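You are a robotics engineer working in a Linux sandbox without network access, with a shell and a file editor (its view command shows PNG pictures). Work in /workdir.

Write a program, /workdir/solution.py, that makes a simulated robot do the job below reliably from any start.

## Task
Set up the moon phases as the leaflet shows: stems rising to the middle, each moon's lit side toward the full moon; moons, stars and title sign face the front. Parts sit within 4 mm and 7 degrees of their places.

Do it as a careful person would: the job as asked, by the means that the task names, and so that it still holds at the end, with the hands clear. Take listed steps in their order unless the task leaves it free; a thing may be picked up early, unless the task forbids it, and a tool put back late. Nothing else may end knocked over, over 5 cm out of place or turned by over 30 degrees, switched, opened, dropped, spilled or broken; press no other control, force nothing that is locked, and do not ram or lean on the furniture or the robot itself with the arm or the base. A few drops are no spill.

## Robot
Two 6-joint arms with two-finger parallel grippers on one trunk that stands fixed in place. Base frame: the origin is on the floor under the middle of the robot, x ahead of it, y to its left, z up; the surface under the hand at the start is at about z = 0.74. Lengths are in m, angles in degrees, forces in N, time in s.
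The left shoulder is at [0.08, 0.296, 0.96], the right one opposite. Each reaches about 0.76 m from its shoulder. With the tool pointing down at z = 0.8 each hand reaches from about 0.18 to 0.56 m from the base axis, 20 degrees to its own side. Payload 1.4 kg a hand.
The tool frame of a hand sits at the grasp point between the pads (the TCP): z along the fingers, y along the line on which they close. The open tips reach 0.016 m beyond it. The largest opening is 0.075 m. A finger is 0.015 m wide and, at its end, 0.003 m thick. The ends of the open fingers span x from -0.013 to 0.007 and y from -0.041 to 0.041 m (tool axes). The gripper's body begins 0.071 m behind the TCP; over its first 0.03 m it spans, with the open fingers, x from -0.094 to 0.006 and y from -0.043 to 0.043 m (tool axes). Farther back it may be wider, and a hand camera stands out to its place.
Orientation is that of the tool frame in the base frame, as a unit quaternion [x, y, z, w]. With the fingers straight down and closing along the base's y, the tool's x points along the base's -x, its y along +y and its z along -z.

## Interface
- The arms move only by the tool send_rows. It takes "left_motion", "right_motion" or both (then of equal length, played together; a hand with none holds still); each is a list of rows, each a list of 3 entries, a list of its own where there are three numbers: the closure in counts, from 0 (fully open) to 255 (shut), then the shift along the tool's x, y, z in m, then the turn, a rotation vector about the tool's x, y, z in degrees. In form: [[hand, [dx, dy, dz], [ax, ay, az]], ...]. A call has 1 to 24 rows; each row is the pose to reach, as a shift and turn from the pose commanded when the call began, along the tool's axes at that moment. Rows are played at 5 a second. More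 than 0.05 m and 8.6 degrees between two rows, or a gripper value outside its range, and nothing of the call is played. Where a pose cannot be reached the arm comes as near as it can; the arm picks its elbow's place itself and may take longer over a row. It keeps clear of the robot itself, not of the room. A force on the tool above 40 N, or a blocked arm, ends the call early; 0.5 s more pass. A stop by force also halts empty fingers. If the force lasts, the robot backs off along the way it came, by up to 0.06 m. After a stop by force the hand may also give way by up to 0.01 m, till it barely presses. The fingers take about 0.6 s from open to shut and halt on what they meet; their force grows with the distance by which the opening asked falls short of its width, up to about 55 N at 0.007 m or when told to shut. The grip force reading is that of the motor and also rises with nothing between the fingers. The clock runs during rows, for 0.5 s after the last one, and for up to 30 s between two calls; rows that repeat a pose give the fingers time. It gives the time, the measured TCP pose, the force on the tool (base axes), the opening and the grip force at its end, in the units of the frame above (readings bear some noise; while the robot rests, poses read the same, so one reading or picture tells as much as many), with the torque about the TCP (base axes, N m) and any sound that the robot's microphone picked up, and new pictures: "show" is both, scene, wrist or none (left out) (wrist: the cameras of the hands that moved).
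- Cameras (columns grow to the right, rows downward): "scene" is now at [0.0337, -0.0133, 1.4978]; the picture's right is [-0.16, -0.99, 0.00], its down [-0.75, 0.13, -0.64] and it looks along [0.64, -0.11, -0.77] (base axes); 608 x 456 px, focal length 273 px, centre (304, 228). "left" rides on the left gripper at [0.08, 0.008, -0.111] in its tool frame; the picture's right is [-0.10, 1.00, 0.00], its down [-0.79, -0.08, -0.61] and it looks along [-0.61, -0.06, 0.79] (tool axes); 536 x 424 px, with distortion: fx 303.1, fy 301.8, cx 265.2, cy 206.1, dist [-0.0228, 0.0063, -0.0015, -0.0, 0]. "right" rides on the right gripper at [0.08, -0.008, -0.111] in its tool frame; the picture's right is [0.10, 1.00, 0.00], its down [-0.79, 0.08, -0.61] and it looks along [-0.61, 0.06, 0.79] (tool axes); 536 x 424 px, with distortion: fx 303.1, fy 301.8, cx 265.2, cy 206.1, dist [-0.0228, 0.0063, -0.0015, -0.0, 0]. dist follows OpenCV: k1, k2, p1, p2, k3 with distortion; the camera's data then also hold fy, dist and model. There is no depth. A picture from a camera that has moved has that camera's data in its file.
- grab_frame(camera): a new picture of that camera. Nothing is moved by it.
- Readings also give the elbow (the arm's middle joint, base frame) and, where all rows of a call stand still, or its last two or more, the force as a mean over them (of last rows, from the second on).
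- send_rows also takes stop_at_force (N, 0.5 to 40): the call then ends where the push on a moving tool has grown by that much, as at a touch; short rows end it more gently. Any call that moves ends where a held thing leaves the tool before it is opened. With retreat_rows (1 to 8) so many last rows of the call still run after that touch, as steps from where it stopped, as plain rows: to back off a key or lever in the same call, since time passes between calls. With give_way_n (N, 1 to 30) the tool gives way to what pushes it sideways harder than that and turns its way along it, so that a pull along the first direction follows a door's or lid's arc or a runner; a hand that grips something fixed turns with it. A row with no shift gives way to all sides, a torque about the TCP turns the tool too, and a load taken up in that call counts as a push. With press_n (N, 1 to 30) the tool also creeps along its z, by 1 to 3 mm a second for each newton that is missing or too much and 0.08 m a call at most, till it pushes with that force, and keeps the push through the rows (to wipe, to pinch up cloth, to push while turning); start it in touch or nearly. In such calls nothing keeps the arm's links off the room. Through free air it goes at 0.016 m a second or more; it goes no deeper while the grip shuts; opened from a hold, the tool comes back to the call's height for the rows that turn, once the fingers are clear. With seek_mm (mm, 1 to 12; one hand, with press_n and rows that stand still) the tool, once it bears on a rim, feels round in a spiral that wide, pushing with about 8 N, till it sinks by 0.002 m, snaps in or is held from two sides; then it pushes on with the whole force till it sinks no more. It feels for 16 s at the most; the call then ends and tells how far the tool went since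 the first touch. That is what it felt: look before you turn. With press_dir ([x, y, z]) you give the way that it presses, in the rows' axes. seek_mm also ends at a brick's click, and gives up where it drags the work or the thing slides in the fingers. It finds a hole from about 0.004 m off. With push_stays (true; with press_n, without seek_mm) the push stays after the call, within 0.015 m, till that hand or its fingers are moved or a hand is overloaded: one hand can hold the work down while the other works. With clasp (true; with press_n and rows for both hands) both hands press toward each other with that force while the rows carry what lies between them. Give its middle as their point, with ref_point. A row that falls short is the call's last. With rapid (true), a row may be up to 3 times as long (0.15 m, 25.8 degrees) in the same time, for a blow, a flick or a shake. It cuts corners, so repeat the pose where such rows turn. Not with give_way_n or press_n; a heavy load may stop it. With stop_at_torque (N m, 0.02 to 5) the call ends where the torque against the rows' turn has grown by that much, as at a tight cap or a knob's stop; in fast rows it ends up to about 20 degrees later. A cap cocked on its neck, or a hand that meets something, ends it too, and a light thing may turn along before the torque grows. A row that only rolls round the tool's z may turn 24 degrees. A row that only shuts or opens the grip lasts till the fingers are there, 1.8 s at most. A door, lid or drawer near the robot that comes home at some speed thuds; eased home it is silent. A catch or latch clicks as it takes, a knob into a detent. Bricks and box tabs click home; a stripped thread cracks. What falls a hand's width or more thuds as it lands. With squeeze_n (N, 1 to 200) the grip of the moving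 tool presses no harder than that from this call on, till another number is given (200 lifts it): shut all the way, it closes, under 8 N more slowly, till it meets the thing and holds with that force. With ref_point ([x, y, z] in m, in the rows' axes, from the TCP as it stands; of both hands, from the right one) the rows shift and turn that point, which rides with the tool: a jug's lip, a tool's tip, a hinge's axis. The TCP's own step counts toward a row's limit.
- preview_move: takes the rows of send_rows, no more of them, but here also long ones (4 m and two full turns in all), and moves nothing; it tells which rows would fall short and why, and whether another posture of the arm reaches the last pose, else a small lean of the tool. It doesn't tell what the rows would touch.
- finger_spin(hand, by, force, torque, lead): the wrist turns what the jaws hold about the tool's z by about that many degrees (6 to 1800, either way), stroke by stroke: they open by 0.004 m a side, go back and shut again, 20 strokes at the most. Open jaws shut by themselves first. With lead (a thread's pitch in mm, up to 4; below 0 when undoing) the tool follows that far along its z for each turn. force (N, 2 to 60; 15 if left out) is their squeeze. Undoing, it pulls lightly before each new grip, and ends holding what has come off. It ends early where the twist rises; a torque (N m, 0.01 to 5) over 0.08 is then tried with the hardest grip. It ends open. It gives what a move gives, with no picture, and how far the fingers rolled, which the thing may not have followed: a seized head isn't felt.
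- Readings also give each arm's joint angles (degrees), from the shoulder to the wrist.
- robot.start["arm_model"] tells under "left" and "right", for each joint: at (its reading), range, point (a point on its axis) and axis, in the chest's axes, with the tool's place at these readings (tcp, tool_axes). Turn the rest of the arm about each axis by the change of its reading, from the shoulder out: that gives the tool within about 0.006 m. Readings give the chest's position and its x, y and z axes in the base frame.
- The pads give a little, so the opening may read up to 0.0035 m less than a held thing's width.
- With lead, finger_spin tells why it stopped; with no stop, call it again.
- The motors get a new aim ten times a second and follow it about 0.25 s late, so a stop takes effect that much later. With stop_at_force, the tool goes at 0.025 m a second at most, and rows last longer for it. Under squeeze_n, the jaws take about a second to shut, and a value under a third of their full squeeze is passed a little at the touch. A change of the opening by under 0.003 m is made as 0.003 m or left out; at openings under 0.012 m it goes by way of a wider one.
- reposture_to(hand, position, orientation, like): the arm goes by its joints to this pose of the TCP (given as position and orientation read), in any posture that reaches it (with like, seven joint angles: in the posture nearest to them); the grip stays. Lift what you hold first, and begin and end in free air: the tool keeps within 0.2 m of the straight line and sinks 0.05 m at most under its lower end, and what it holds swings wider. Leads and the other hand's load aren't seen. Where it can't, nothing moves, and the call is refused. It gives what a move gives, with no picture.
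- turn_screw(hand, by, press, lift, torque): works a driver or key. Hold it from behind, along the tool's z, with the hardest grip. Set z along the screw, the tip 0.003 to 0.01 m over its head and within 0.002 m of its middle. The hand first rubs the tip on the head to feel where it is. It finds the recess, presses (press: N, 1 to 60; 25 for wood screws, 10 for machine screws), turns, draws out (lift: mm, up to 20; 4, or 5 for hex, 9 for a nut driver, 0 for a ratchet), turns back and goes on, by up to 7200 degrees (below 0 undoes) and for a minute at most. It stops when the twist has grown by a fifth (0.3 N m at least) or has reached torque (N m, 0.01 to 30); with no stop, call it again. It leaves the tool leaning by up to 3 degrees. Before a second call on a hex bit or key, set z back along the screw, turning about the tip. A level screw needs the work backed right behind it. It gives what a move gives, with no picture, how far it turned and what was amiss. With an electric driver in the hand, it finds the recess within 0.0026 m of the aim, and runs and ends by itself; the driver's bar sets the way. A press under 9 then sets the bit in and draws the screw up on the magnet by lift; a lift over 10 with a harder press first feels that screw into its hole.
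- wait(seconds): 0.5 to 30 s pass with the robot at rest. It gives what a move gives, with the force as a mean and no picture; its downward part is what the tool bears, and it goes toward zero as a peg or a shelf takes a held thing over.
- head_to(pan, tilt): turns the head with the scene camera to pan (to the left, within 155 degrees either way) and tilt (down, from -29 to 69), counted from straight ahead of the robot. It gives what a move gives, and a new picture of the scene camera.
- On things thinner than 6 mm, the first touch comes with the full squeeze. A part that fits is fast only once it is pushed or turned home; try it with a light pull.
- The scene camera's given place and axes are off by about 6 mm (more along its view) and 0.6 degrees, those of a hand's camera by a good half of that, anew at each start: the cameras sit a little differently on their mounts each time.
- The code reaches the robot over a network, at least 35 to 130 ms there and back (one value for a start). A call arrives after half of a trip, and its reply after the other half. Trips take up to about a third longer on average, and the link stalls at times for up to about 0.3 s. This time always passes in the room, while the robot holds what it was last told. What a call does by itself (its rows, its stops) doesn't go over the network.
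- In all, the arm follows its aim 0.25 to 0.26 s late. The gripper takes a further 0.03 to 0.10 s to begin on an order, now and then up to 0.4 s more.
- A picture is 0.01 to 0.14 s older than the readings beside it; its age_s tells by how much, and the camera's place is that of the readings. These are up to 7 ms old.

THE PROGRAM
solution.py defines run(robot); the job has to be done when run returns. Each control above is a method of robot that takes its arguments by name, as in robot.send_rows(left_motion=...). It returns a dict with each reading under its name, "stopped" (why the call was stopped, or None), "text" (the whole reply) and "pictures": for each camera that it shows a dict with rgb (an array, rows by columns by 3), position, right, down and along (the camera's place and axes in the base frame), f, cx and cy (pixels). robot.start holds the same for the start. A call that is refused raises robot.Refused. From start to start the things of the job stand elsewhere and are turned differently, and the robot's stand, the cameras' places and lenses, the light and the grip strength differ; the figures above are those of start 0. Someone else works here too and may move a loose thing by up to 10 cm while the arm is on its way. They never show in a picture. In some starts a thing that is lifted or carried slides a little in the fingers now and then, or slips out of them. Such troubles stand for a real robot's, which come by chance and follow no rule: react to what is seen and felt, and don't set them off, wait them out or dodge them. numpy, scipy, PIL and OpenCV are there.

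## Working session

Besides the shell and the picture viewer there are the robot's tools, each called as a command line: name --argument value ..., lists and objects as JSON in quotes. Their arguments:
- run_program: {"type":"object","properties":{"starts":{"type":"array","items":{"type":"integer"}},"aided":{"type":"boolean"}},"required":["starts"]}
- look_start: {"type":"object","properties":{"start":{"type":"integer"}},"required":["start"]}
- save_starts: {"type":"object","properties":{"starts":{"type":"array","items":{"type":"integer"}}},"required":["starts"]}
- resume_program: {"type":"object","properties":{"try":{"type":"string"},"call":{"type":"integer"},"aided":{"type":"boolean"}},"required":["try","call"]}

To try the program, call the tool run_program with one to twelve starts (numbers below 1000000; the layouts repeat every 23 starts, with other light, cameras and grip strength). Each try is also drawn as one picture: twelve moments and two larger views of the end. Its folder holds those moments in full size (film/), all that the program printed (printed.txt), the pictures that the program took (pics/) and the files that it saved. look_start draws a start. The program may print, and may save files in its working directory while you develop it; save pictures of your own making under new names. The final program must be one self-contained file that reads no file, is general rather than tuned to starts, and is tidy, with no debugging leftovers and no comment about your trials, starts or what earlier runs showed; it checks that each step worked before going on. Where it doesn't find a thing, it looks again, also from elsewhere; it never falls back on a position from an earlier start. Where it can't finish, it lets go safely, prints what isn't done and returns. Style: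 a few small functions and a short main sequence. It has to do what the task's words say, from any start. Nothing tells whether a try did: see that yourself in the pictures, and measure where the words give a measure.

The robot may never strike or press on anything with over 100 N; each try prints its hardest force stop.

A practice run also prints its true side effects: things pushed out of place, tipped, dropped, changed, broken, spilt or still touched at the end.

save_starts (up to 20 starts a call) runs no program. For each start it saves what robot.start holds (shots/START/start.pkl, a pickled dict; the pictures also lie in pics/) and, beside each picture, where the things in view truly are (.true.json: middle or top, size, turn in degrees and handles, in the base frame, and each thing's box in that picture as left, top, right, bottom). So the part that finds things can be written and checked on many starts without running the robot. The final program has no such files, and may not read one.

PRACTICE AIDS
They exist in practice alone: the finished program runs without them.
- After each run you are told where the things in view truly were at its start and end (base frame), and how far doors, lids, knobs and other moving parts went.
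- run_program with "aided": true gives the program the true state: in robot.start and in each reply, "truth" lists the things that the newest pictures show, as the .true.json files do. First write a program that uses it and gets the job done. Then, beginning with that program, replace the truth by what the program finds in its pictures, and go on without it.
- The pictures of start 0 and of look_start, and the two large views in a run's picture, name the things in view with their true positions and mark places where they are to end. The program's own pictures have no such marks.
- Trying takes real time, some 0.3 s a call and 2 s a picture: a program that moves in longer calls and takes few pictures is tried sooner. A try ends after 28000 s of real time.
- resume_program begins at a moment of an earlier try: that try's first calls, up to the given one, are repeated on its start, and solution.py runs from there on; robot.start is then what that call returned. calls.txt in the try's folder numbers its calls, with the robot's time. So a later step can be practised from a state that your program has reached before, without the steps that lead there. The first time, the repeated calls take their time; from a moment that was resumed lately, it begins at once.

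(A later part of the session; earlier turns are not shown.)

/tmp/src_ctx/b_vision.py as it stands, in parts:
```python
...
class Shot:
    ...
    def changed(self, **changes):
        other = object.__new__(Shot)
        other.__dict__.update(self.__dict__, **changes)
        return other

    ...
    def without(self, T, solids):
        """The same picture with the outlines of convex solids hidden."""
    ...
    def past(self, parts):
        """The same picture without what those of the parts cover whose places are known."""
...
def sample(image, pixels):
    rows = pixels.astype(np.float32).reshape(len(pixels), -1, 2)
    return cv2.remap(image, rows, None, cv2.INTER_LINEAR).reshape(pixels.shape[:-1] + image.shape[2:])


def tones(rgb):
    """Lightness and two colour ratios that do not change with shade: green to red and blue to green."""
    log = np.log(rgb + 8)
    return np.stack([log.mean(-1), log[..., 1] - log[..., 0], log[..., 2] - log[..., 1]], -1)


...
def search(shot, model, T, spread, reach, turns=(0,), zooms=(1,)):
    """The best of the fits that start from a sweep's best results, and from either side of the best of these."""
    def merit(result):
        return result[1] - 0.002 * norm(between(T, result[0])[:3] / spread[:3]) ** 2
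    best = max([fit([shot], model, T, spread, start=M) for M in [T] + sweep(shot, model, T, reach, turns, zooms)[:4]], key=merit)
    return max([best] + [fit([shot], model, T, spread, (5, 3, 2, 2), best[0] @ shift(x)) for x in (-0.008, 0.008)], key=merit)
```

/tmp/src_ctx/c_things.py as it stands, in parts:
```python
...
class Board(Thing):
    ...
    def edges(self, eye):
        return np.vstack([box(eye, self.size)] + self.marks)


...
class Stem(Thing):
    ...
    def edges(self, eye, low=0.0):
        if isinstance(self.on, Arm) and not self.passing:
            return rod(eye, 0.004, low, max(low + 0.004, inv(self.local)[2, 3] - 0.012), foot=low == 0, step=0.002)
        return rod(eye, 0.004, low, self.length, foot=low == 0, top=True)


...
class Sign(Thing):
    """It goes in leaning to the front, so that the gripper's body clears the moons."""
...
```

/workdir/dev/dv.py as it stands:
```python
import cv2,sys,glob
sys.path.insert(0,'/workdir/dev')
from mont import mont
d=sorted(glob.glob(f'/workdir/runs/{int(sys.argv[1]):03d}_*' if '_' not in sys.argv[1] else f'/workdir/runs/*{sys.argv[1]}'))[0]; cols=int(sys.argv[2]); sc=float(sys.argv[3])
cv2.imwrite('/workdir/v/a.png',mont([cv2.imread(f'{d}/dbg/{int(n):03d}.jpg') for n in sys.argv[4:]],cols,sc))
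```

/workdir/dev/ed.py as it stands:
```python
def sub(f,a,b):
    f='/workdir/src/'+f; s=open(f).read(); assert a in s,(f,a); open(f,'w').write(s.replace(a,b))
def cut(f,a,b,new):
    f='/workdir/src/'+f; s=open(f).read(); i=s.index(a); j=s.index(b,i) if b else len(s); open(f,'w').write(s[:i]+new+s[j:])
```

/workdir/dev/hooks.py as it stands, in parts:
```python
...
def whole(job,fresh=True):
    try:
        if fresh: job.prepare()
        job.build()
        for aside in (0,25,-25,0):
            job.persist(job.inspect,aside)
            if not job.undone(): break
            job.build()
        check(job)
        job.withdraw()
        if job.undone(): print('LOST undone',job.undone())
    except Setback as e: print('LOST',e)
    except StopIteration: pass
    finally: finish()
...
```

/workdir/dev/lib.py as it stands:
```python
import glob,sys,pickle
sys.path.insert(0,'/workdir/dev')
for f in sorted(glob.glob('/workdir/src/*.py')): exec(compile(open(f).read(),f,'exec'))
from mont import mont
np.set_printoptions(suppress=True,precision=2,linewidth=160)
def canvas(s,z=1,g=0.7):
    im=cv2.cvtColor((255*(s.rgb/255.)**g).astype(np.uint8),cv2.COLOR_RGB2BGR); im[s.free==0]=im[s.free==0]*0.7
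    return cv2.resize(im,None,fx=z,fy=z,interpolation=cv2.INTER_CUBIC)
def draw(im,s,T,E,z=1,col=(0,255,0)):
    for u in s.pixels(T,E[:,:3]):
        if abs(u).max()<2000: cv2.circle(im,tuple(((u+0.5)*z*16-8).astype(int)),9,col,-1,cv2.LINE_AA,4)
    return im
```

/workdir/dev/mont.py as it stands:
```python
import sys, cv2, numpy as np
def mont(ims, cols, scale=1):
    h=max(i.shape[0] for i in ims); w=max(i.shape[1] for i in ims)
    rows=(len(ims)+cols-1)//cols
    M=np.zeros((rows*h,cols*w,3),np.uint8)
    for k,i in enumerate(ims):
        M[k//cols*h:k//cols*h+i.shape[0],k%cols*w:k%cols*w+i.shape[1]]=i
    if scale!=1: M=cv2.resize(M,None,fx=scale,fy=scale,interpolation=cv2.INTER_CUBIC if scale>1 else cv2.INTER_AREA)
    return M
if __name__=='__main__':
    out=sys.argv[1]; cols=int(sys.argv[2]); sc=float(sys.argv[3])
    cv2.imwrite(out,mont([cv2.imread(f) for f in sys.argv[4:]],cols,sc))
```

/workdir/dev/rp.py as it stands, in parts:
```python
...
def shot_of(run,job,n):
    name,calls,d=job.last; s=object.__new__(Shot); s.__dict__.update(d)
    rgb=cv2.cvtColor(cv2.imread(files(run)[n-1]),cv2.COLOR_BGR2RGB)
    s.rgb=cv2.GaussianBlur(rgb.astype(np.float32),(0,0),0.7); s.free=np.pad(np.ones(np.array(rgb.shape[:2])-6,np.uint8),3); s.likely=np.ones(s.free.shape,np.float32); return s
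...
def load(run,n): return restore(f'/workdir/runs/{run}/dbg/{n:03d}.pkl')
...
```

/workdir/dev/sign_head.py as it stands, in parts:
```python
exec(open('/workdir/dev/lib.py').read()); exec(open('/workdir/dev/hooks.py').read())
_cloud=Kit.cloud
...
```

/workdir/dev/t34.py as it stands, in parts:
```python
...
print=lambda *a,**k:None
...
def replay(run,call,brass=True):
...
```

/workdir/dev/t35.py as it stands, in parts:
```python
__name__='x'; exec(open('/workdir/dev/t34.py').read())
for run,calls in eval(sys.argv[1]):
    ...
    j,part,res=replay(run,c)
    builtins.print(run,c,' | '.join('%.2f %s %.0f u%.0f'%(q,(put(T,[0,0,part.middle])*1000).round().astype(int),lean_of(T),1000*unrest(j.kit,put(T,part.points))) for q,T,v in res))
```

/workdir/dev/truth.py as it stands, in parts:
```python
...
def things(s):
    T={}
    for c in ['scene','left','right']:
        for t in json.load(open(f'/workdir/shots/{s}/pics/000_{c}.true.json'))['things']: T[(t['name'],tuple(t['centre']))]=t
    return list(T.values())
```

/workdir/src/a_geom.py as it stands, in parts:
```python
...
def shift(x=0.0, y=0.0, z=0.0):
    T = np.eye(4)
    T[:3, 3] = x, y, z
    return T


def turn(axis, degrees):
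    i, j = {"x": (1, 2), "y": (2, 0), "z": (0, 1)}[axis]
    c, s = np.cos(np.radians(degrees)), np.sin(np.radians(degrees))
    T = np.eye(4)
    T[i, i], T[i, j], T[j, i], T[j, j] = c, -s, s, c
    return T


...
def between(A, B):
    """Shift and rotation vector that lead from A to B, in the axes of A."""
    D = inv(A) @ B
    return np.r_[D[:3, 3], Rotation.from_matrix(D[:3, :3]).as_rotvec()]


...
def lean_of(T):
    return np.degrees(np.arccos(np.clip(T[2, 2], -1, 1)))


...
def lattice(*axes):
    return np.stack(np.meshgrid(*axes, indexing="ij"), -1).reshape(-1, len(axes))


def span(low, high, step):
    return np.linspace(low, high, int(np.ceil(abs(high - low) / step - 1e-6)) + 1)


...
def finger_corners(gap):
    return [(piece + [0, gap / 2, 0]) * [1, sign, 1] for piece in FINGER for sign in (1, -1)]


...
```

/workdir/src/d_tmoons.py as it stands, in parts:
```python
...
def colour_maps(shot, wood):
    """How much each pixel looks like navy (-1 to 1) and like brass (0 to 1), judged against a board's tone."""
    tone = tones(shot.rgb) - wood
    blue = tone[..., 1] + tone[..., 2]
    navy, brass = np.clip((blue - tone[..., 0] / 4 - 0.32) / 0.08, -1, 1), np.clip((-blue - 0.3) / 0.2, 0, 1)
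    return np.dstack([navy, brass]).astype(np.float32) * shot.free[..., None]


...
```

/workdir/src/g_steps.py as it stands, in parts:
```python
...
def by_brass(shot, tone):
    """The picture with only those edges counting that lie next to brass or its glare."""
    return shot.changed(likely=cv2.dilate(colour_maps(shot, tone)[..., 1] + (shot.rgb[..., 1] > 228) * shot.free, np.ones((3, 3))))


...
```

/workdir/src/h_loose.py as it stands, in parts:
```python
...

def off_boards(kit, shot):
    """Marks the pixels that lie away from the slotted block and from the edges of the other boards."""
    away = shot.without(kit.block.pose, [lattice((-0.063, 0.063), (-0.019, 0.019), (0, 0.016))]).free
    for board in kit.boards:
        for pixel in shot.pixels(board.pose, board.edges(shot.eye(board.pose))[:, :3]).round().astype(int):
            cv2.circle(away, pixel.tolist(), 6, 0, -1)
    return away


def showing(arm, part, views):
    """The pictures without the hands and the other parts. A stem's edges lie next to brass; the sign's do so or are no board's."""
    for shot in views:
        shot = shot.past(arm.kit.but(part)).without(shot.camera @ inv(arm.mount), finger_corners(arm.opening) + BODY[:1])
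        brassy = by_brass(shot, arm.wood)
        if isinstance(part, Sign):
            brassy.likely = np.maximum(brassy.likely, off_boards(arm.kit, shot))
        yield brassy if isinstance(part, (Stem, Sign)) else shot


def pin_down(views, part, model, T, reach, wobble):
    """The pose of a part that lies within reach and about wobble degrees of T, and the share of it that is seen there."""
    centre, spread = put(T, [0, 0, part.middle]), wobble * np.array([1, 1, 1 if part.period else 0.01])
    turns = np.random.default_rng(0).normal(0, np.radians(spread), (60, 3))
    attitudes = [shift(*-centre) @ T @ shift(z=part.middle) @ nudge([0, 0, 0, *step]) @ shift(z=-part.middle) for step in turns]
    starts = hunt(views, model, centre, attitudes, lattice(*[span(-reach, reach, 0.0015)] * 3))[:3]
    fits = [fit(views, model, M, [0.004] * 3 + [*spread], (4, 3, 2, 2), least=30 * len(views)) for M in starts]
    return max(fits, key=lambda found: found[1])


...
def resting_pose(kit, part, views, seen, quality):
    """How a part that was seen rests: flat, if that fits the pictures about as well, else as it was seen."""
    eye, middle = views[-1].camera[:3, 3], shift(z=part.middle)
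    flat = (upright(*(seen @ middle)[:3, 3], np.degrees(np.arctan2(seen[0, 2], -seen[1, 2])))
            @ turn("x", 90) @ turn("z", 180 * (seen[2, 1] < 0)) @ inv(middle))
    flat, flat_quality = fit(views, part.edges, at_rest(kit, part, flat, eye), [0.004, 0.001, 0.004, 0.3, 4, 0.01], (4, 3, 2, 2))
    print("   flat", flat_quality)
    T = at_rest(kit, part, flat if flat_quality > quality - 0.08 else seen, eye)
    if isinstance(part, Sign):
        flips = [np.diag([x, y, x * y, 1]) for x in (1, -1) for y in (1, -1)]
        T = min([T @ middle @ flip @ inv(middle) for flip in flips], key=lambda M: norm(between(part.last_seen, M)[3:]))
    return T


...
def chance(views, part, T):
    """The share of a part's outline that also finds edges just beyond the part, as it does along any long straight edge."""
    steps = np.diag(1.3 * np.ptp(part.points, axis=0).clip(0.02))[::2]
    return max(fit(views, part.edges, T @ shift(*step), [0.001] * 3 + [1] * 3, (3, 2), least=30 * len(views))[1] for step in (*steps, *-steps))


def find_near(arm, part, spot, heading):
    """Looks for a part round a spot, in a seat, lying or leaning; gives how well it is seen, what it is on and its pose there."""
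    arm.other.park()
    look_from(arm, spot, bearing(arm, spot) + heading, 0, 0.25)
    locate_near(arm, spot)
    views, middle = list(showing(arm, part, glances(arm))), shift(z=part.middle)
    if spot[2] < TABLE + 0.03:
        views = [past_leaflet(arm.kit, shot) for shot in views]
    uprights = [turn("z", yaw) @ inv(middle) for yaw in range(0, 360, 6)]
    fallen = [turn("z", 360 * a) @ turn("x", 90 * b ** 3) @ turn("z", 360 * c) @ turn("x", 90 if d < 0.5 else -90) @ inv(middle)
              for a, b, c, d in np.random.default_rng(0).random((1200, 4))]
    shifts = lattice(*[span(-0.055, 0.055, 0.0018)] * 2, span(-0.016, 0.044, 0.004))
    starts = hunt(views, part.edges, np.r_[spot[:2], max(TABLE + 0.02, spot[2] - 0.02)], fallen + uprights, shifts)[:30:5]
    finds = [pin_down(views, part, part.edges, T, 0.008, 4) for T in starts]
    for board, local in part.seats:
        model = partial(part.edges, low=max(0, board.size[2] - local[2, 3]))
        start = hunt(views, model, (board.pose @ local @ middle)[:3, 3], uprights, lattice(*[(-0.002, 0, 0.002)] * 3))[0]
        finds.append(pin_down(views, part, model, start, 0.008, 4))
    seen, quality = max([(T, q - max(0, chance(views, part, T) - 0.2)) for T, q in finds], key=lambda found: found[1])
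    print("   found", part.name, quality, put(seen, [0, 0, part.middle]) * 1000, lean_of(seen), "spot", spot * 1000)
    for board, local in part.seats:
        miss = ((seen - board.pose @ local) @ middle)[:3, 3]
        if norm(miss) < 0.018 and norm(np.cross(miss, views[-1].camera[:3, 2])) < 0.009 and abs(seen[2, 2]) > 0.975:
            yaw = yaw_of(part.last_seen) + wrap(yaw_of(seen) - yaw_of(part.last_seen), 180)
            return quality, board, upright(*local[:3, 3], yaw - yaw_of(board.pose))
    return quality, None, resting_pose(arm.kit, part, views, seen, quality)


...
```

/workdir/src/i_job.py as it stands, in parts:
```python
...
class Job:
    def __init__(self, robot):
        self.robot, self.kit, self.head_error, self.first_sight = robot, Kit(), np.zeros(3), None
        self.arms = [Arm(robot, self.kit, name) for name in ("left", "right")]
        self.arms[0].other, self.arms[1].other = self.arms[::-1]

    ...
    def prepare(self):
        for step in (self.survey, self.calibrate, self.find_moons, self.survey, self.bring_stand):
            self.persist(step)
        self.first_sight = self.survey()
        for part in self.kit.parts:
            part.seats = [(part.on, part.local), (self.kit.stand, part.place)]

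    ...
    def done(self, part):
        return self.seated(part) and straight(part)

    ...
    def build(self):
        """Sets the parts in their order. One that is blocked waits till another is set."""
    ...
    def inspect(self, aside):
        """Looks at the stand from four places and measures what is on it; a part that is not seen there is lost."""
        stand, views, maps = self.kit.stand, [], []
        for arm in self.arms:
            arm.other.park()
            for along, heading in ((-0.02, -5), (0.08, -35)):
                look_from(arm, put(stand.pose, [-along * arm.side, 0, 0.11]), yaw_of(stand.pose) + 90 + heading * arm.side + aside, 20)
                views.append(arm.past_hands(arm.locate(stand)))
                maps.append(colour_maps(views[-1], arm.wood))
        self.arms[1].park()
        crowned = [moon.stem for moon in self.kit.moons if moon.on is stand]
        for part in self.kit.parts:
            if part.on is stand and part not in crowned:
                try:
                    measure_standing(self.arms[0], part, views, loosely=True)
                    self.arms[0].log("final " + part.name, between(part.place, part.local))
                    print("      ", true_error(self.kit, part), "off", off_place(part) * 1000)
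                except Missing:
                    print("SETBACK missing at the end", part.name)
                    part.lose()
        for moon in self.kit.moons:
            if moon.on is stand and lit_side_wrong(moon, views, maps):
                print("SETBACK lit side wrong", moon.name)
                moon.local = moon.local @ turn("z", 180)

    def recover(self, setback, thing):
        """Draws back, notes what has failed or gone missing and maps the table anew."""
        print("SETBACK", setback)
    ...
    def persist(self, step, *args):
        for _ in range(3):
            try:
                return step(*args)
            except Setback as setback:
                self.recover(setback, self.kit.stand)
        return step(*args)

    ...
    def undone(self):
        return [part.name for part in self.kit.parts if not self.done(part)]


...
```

```bash
cd /workdir; cat > src/d_usign.py <<'E'


# ---------------------------------------------------------------- reading the sign

# The thick strokes of the lettering: mm from the sign's left end, at their top and at their foot.
STROKES = [(x, x) for x in (13.7, 21.3, 27.4, 32.8, 54.4, 59.6, 66.8, 71, 78)] + [(46.3, 50.2), (82.5, 89)]
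FLIPS = [shift(z=Sign.middle) @ np.diag([x, y, x * y, 1]) @ shift(z=-Sign.middle) for x in (1, -1) for y in (1, -1)]


def legibility(shot, T):
    """How well the lettering of a sign in this pose shows; 0 where its front is turned away or hidden."""
    eye = shot.eye(T @ shift(z=Sign.middle))
    pixels = shot.pixels(T, lattice(span(-0.044, 0.044, 0.0005), [-0.002], span(0.025, 0.011, 0.001)).reshape(177, 15, 3))
    free = sample(shot.free, pixels)
    if -eye[1] < 0.25 * norm(eye) or free.mean() < 0.5:
        return 0
    ink = sum(np.exp(-((span(9, 91, 0.5)[:, None] - np.linspace(top, foot, 9)) / 1.7) ** 2) for top, foot in STROKES)
    face, strokes = [np.float32(image - cv2.blur(image, (1, 21))) for image in (tones(sample(shot.rgb, pixels))[..., 0], -ink)]
    return cv2.matchTemplate(face.clip(-0.3, 0.3) * free, strokes, cv2.TM_CCOEFF_NORMED).max()


def way_round(views, T, before):
    """The sign's pose with the outline of T: by its lettering, else with its back in view and its ends as they were before."""
    poses = [T @ flip for flip in FLIPS]
    scores = [max(legibility(shot, M) for shot in views) for M in poses]
    print("   legible", np.array(scores))
    if max(scores) > 0.5:
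        return poses[np.argmax(scores)]
    return max([M for M in poses if views[-1].eye(M)[1] > 0], key=lambda M: M[:3, 0] @ before[:3, 0])
E
python - <<'E'
exec(open('/workdir/dev/ed.py').read())
sub('h_loose.py','''    if isinstance(part, Sign):
        flips = [np.diag([x, y, x * y, 1]) for x in (1, -1) for y in (1, -1)]
        T = min([T @ middle @ flip @ inv(middle) for flip in flips], key=lambda M: norm(between(part.last_seen, M)[3:]))
    return T
''','''    if isinstance(part, Sign):
        T = way_round(views, T, part.last_seen)
        roll = np.degrees(np.arctan(T[2, 2] / T[2, 1]))
        T = T @ middle @ turn("x", roll * (abs(roll) < 20)) @ inv(middle)
    return T
''')
sub('h_loose.py','''    """How a part that was seen rests: flat, if that fits the pictures about as well, else as it was seen."""''',
'''    """How a part that was seen rests: flat, if that fits the pictures about as well, else as it was seen.

    A sign that is nearly level across is taken to be so, for both fingertips must get down beside its thin edges.
    """''')
E
python - <<'E'
exec(open('/workdir/dev/lib.py').read())
for a in (80,100,-85):
    T=turn('z',20)@turn('y',8)@turn('x',a); roll=np.degrees(np.arctan(T[2,2]/T[2,1])); print((T@turn('x',roll))[2])
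E
cat dev/t34.py
```

```text
[-0.14  0.99 -0.    0.  ]
[-0.14  0.99 -0.    0.  ]
[-0.14 -0.99  0.    0.  ]
exec(open('/workdir/dev/rp.py').read())
import re,time
print=lambda *a,**k:None
def groups(run,call):
    L=open(f'/workdir/runs/{run}/dbg/log.txt').read().split('\n')
    i=[k for k,l in enumerate(L) if l.startswith(f'PART {call} ')][0]; idx=int(L[i].split()[2]); out=[]; ns=[]
    n0=None
    for l in L[i+1:]:
        if l.startswith(('PART','   at rest')): break
        m=re.match(r'  \[(\d+)\] [lr] .* q ',l)
        if m: n0=int(m.group(1))
        if l.startswith('   found'):
            spot=np.array([float(v) for v in re.findall(r'\[([^\]]*)\]',l)[1].split()])/1000; out.append((n0,spot))
    return idx,out
def replay(run,call,brass=True):
    idx,G_=groups(run,call); g=globals(); res=[]
    for n,spot in G_:
        views=[]
        for m in range(n+1,n+4):
            j=load(run,m); views.append(shot_of(run,j,m))
        arm=[a for a in j.arms if a.name==j.last[0]][0]; part=j.kit.parts[idx]
        g['look_from']=lambda *a,**k:None; g['locate_near']=lambda *a:None; g['glances']=lambda a:views; arm.other.park=lambda:None
        g['by_brass']=BB if brass else lambda s,t:s
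        got=[]; g['resting_pose']=lambda kit,part,v,seen,q:(got.extend([v,seen]),seen)[1]
        q,on,T=_find_near(arm,part,spot,0)
        if got: res.append((q,got[1],got[0]))
    return j,part,res
BB=by_brass
if __name__=='__main__':
  for brass in (True,False):
    j,part,res=replay('067_start246',int(sys.argv[1]),brass); allv=sum([r[2] for r in res],[])
    for q,T,v in res:
        t=time.time(); S,Q=pin_down(allv,part,part.edges,T,0.012,4)
        builtins.print(brass,'%.2f'%q,(put(T,[0,0,part.middle])*1000).round(),'-> %.2f'%Q,(put(S,[0,0,part.middle])*1000).round(),'lean %.0f unrest %.1f'%(lean_of(S),1000*unrest(j.kit,put(S,part.points))),'%.0fs'%(time.time()-t))
```

```bash
cd /workdir; cat > dev/t43.py <<'E'
__name__='x'; exec(open('/workdir/dev/t34.py').read())
for run,calls in eval(sys.argv[1]):
  for c in calls:
    j,part,res=replay(run,c)
    for q,T,v in res: builtins.print(run,c,'%.2f %s %.0f'%(q,(put(T,[0,0,part.middle])*1000).round().astype(int),lean_of(T)),np.array([[legibility(s,T@F) for s in v] for F in FLIPS]).max(1),flush=True)
E
time python dev/t43.py "[('073_start244',[969,1009,1078,1116,1156,1533,1601,2387])]"; python dev/dv.py 073_start244 3 0.5 341 345 349 361 363 377 395 398 404
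```

```text
073_start244 969 0.70 [396  19 751] 80 [0.   0.87 0.   0.31]
073_start244 1009 0.70 [396  27 754] 101 [0.86 0.   0.3  0.  ]
073_start244 1078 0.72 [388  32 754] 104 [0.85 0.   0.3  0.  ]
073_start244 1116 0.80 [384  39 754] 73 [0.31 0.   0.84 0.  ]
073_start244 1156 0.53 [329  53 746] 75 [0.22 0.   0.23 0.  ]
073_start244 1156 0.58 [333  51 756] 106 [0.   0.25 0.   0.2 ]
073_start244 1156 0.47 [316  60 756] 151 [0 0 0 0]
073_start244 1156 0.53 [334  50 753] 107 [0.   0.27 0.   0.19]
073_start244 1533 0.61 [261 141 749] 159 [0 0 0 0]
073_start244 1533 0.54 [264 127 746] 92 [0.21 0.   0.18 0.  ]
073_start244 1533 0.66 [263 129 750] 90 [0.   0.22 0.   0.23]
073_start244 1533 0.64 [249 144 750] 93 [0.23 0.   0.2  0.  ]
073_start244 1601 0.66 [252 145 749] 89 [0.21 0.   0.2  0.  ]
073_start244 1601 0.56 [253 144 752] 88 [0.19 0.   0.28 0.  ]
073_start244 1601 0.69 [251 149 745] 91 [0.2  0.   0.26 0.  ]
073_start244 2387 0.53 [320  46 741] 65 [0.   0.28 0.   0.22]
073_start244 2387 0.65 [317  25 755] 85 [0.   0.17 0.   0.25]
073_start244 2387 0.69 [379  12 739] 90 [0.29 0.   0.88 0.  ]
real	4m6.845s
user	3m58.247s
sys	0m4.440s
```

View /workdir/v/a.png

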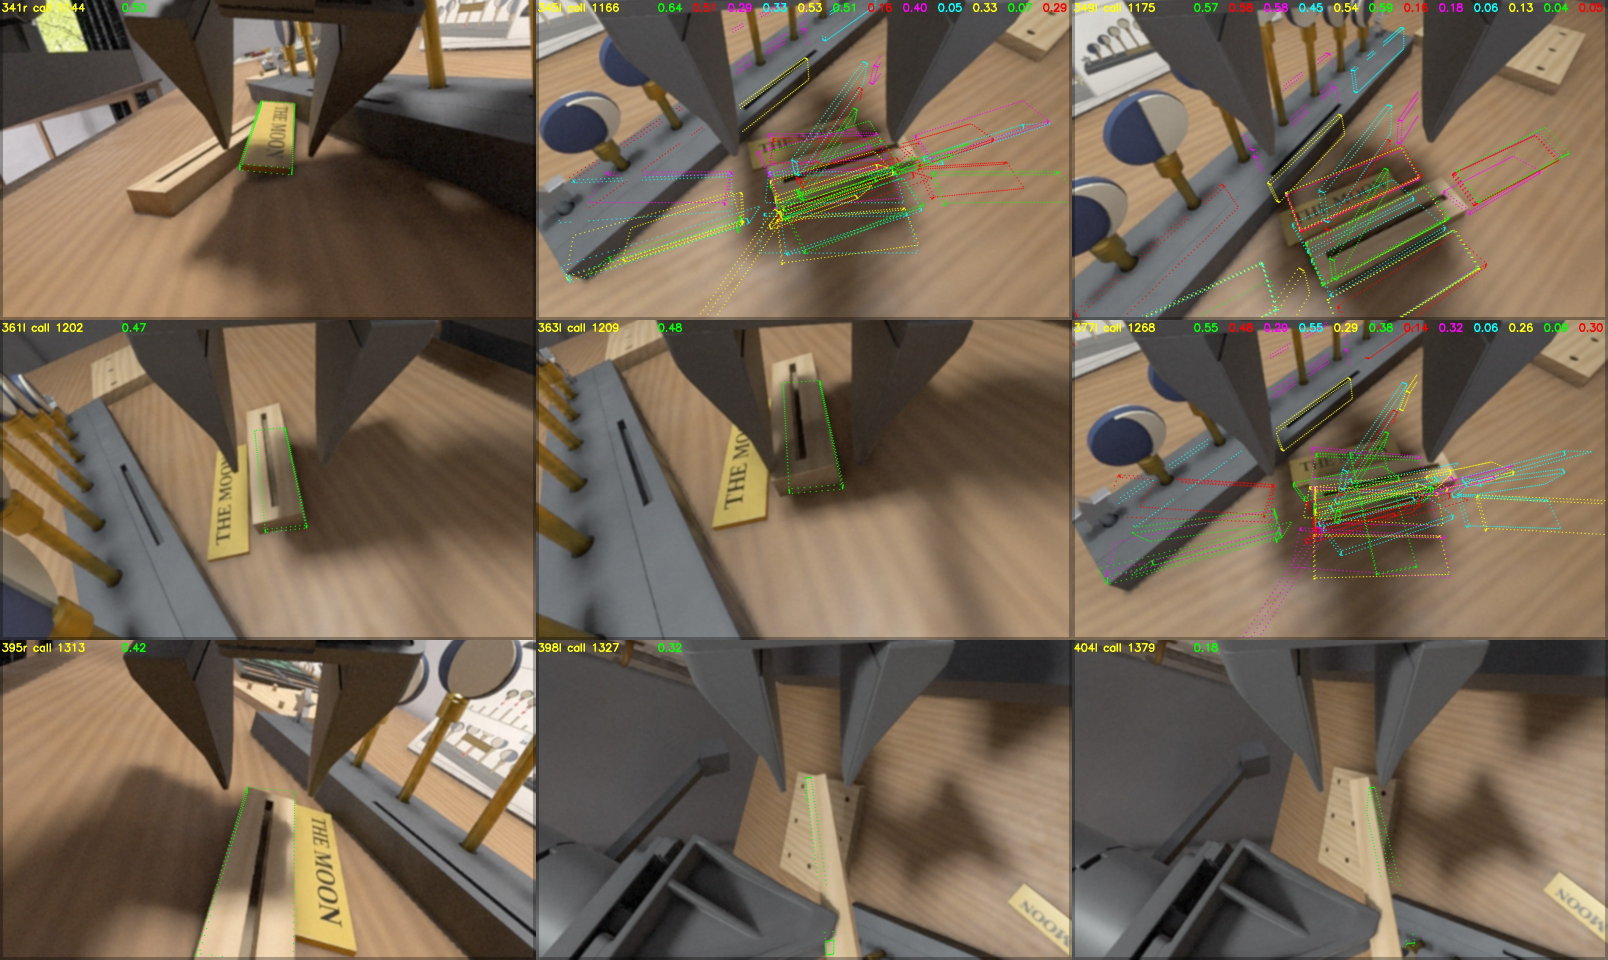

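```bash
cd /workdir; cat > dev/t44.py <<'E'
exec(open('/workdir/dev/rp.py').read())
import re
ims=[]
def add(run,n):
    j=load(run,n); s=shot_of(run,j,n); a=[a for a in j.arms if a.name==j.last[0]][0]
    t=tones(s.rgb)-a.wood; y=t[...,1]-t[...,2]
    b=colour_maps(s,a.wood)[...,1]+(s.rgb[...,1]>228)
    im=np.hstack([s.rgb[...,::-1],np.dstack([np.clip(y/0.4,0,1)*255]*2+[np.clip(b,0,1)*255])]).astype(np.uint8)
    ims.append(cv2.resize(cv2.rotate(im,cv2.ROTATE_180),None,fx=0.6,fy=0.6))
for n in (297,302,345,361): add('073_start244',n)
L=open('/workdir/runs/067_start246/dbg/log.txt').read().split('\n')
ns=[]
for k,l in enumerate(L):
    if l.startswith('   found title'): ns.append(int(re.match(r'  \[(\d+)\]',[x for x in L[:k] if x.startswith('  [')][-1]).group(1))+2)
print(ns)
for n in ns[:1]+ns[4:40:9]: add('067_start246',n)
for d in sorted(glob.glob('/workdir/runs/0[45]*')+glob.glob('/workdir/runs/06[0-6]*')):
    f=d+'/dbg/log.txt'
    if os.path.exists(f):
        m=re.search(r'retrieve title sign.*?\[(\d+)\] . loose',open(f).read(),re.S)
        if m:
            print(d)
            try: add(os.path.basename(d),int(m.group(1))-4)
            except Exception as e: print(e)
ims=ims[:15]; ims+=[ims[0]*0]*(-len(ims)%3)
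cv2.imwrite('/workdir/v/a.png',np.vstack([np.hstack(ims[k:k+3]) for k in range(0,len(ims),3)]))
E
python dev/t44.py
```

```text
[337, 341, 345, 349, 353, 357, 367, 371, 375, 379, 383, 387, 391, 395, 399, 403, 411, 415, 419, 423, 427, 431, 435, 439, 447, 451, 455, 459, 463, 467, 471, 475, 479, 483, 487, 491, 499, 503, 513, 517, 521, 525, 529, 533, 537, 541, 561, 565, 569, 573, 583, 587, 591, 595, 599, 603, 607, 611, 619, 623, 627, 631, 635, 643, 647, 651, 655, 659, 663, 667, 671, 679, 683, 687, 691, 695, 699, 703, 707, 715, 719, 723, 727, 737, 741, 745, 749, 753, 757, 761, 765, 777, 781, 785, 789, 793, 797, 801, 805, 815, 819, 823, 827, 835, 839, 843, 847, 851, 855, 859, 863, 867, 871, 875, 879, 883, 887, 891, 899, 903, 907, 911, 915, 919, 923, 927, 937, 941, 945, 949, 953, 957, 961, 965, 975, 979, 983, 987, 997, 1001, 1005]
/workdir/runs/056_start19
/workdir/runs/057_start19
/workdir/runs/059_start12
/workdir/runs/060_start12
```

View /workdir/v/a.png

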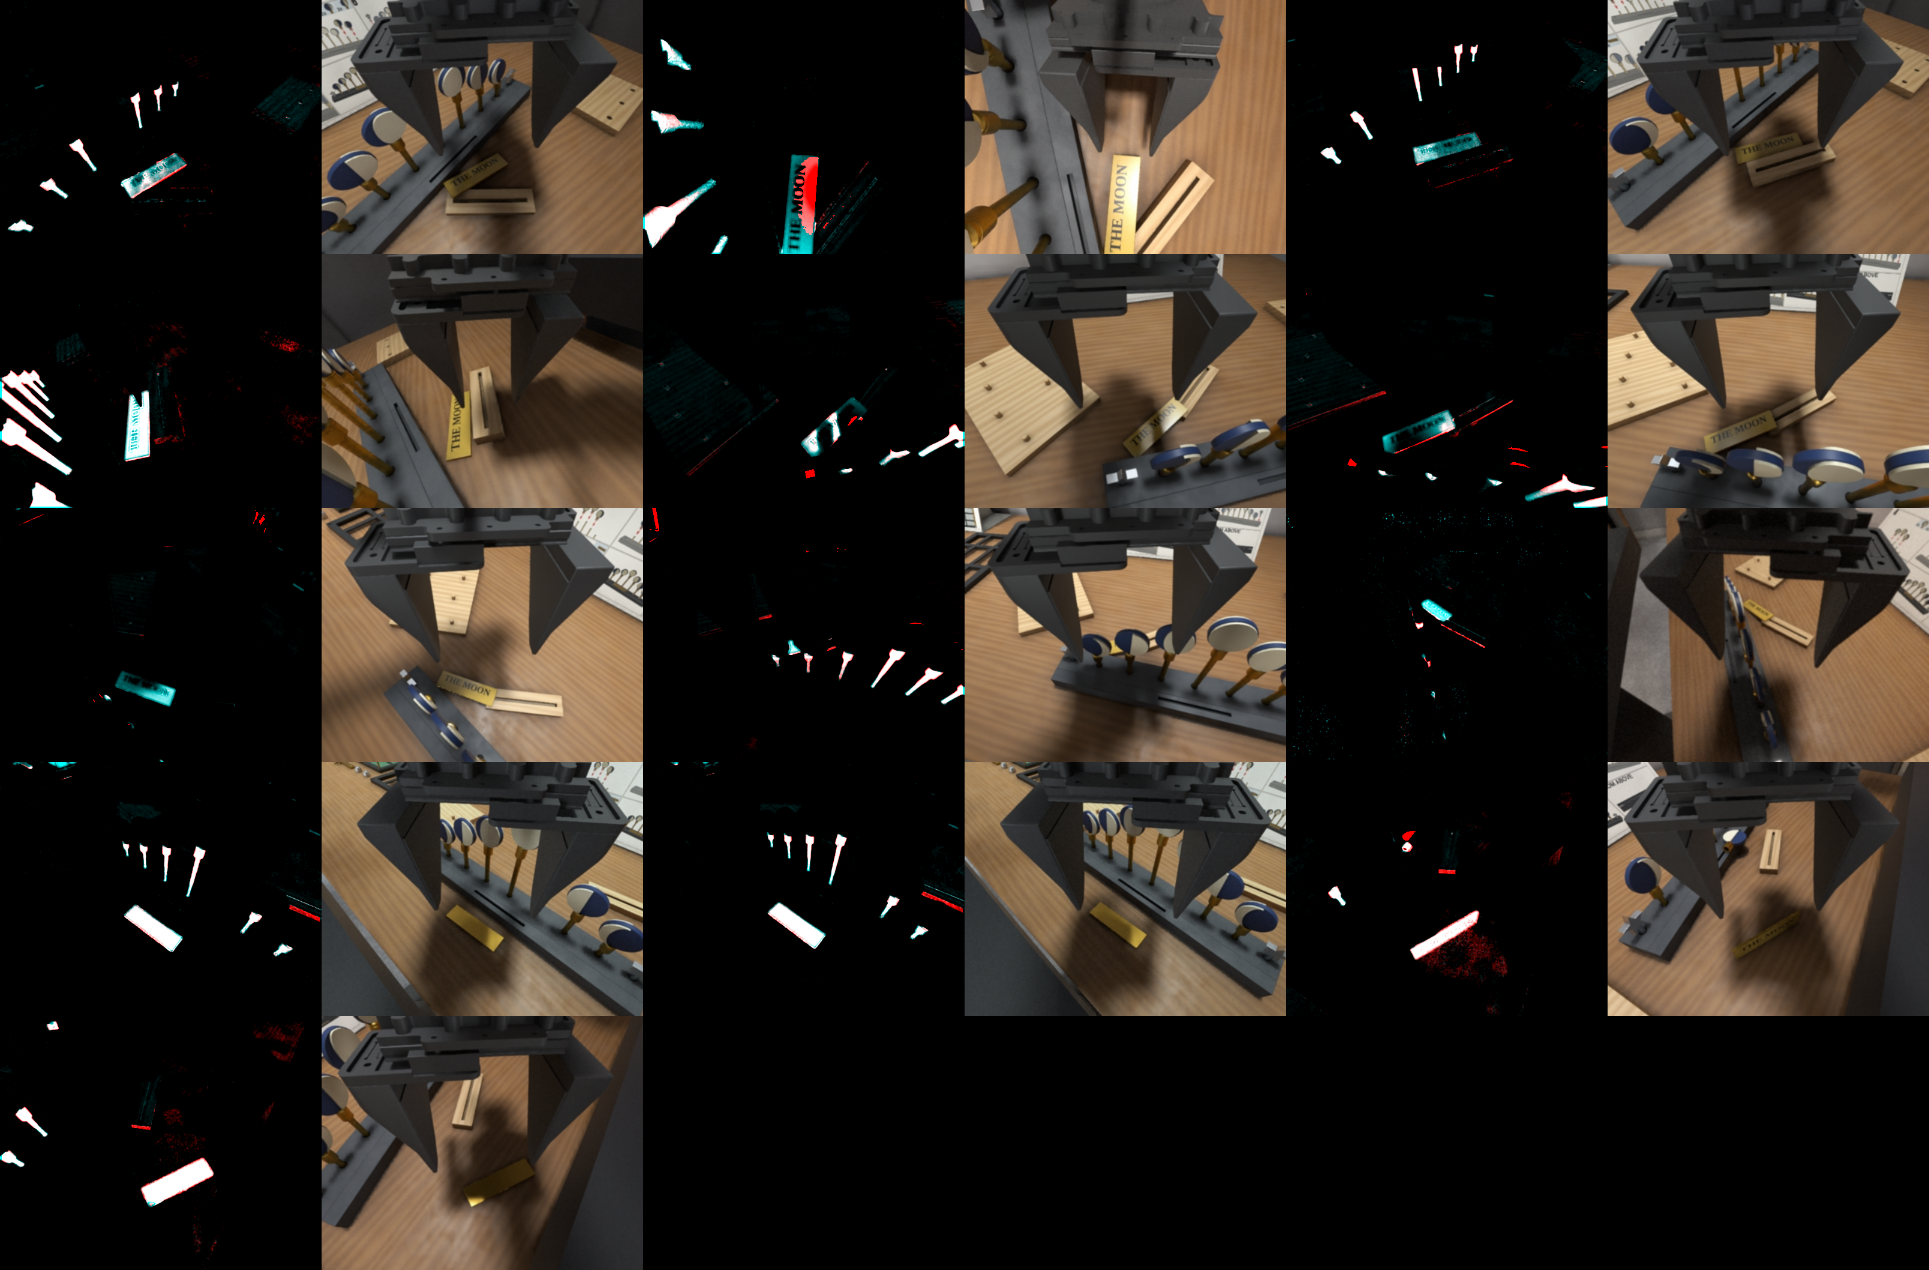

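```bash
cd /workdir; python - <<'E'
exec(open('/workdir/dev/ed.py').read())
cut('h_loose.py','def off_boards(kit, shot):','def pin_down(','''def by_yellow(shot, tone):
    """The picture with only those edges counting that lie next to something yellower than wood, or to glare."""
    yellow = cv2.GaussianBlur((tones(shot.rgb) - tone) @ [0, 1, -1], (0, 0), 1.5) > 0.1
    return shot.changed(likely=cv2.dilate(np.float32((yellow | (shot.rgb[..., 1] > 235)) * shot.free), np.ones((7, 7))))


def showing(arm, part, views):
    """The pictures without the hands and the other parts, and for brass parts without the edges of other things."""
    for shot in views:
        shot = shot.past(arm.kit.but(part)).without(shot.camera @ inv(arm.mount), finger_corners(arm.opening) + BODY[:1])
        yield by_brass(shot, arm.wood) if isinstance(part, Stem) else by_yellow(shot, arm.wood) if isinstance(part, Sign) else shot


''')
E
(python dev/t43.py "[('073_start244',[969,1116,1156,1533,2387])]" > /tmp/a.txt 2>&1 &) ; python dev/t43.py "[('067_start246',[1133])]" 2>&1 | tail; sleep 60; cat /tmp/a.txt
```

```text
067_start246 1133 0.64 [425  91 745] 96 [0.35 0.   0.73 0.  ]
067_start246 1133 0.48 [424  86 751] 83 [0.   0.23 0.   0.34]
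067_start246 1133 0.64 [412  74 780] 65 [0.   0.   0.   0.13]
067_start246 1133 0.15 [398 -60 809] 71 [0 0 0 0]
067_start246 1133 0.62 [426  91 746] 77 [0.   0.2  0.   0.79]
067_start246 1133 0.43 [427  84 752] 79 [0.   0.24 0.   0.28]
073_start244 969 0.78 [396  19 750] 80 [0.31 0.   0.86 0.  ]
073_start244 1116 0.70 [383  39 754] 100 [0.79 0.   0.23 0.  ]
073_start244 1156 0.71 [372  51 743] 94 [0.89 0.   0.39 0.  ]
073_start244 1156 0.76 [372  50 742] 87 [0.   0.88 0.   0.33]
073_start244 1156 0.62 [368  53 750] 96 [0.81 0.   0.31 0.  ]
073_start244 1156 0.72 [370  50 745] 96 [0.   0.29 0.   0.78]
073_start244 1533 0.32 [365  34 747] 3 [0.23 0.   0.27 0.  ]
073_start244 1533 0.38 [318  89 810] 15 [0.   0.19 0.   0.28]
073_start244 1533 0.54 [341  45 771] 149 [0.17 0.   0.21 0.  ]
073_start244 1533 0.62 [361  37 749] 3 [0.25 0.   0.17 0.  ]
```

```bash
cd /workdir; python - <<'E'
exec(open('/workdir/dev/ed.py').read())
sub('h_loose.py','''def find_near(arm, part, spot, heading):''','''def credit(views, part, T, quality):
    """How surely a part is seen in a pose; the sign is surer if it can be read, and less so if its face is not yellow."""
    quality -= max(0, chance(views, part, T) - 0.2)
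    if isinstance(part, Sign):
        face = [shot.pixels(T, part.points[None, 1::3]) for shot in views]
        free, yellow = np.sum([[sample(image, pixels).sum() for image in (shot.free, shot.free * shot.likely)]
                               for shot, pixels in zip(views, face)], 0)
        read = max(legibility(shot, T @ flip) for shot in views for flip in FLIPS) > 0.5
        quality += 0.2 if read else min(0, yellow / (free + 1) - 0.85)
    return quality


def find_near(arm, part, spot, heading):''')
sub('h_loose.py','''max([(T, q - max(0, chance(views, part, T) - 0.2)) for T, q in finds], key=lambda found: found[1])''','''max([(T, credit(views, part, T, q)) for T, q in finds], key=lambda found: found[1])''')
E
(python dev/t43.py "[('073_start244',[1009,1533,2387])]" > /tmp/a.txt 2>&1 &) ; python dev/t43.py "[('067_start246',[1133])]" 2>&1 | tail; sleep 30; cat /tmp/a.txt;  python dev/dv.py 067_start246 3 0.5 340 344 348 352 356 360
```

```text
067_start246 1133 0.84 [425  91 745] 96 [0.35 0.   0.73 0.  ]
067_start246 1133 0.63 [423  87 754] 85 [0.   0.56 0.   0.19]
067_start246 1133 0.64 [412  74 780] 65 [0.   0.   0.   0.13]
067_start246 1133 -0.61 [394 -61 803] 159 [0 0 0 0]
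067_start246 1133 0.82 [426  91 746] 77 [0.   0.2  0.   0.79]
067_start246 1133 0.43 [427  84 752] 79 [0.   0.24 0.   0.28]
073_start244 1009 0.97 [397  27 753] 81 [0.   0.85 0.   0.31]
073_start244 1533 0.32 [365  34 747] 3 [0.23 0.   0.27 0.  ]
073_start244 1533 0.33 [365  35 746] 1 [0.   0.12 0.   0.28]
073_start244 1533 0.54 [341  45 771] 149 [0.17 0.   0.21 0.  ]
073_start244 1533 0.62 [361  37 749] 3 [0.25 0.   0.17 0.  ]
073_start244 2387 0.71 [370  16 754] 100 [0.   0.26 0.   0.74]
073_start244 2387 0.94 [378  11 741] 90 [0.   0.86 0.   0.3 ]
073_start244 2387 1.03 [378  14 740] 90 [0.   0.84 0.   0.31]
073_start244 2387 0.52 [376   0 739] 106 [0.   0.09 0.   0.09]
073_start244 2387 0.74 [378  11 741] 90 [0.   0.86 0.   0.3 ]
073_start244 2387 0.83 [378  14 740] 90 [0.   0.84 0.   0.31]
```

```bash
cd /workdir; python - <<'E'
exec(open('/workdir/dev/ed.py').read())
sub('h_loose.py','quality += 0.2 if read','quality += 0.1 if read')
sub('i_job.py','''        self.robot, self.kit, self.head_error, self.first_sight = robot, Kit(), np.zeros(3), None
''','''        self.robot, self.kit, self.head_error, self.first_sight, self.sign_read = robot, Kit(), np.zeros(3), None, False
''')
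sub('i_job.py','''                moon.local = moon.local @ turn("z", 180)
''','''                moon.local = moon.local @ turn("z", 180)
        self.sign_read = self.kit.sign.on is stand and max(legibility(view, self.kit.sign.pose) for view in views) > 0.5
        print("   sign read", self.sign_read)
''')
sub('i_job.py','''        return [part.name for part in self.kit.parts if not self.done(part)]''','''        return [part.name for part in self.kit.parts if not self.done(part) or part is self.kit.sign and not self.sign_read]''')
sub('i_job.py','''        job.prepare()
        job.build()
        for aside in (0, 25, -25, 0):
            job.persist(job.inspect, aside)
            if not job.undone():
                break
            job.build()
''','''        job.prepare()
        for aside in (0, 25, -25, 0, 25):
            job.build()
            job.persist(job.inspect, aside)
            if not job.undone():
                break
''')
s=open('/workdir/dev/hooks.py').read()
s=s.replace('''        job.build()
        for aside in (0,25,-25,0):
            job.persist(job.inspect,aside)
            if not job.undone(): break
            job.build()
''','''        for aside in (0,25,-25,0,25):
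            job.build()
            job.persist(job.inspect,aside)
            if not job.undone(): break
''')
open('/workdir/dev/hooks.py','w').write(s)
E
python dev/dv.py 073_start239 3 0.55 269 270 271 272 273 274 275 277 280
```

```text
(no output)
```

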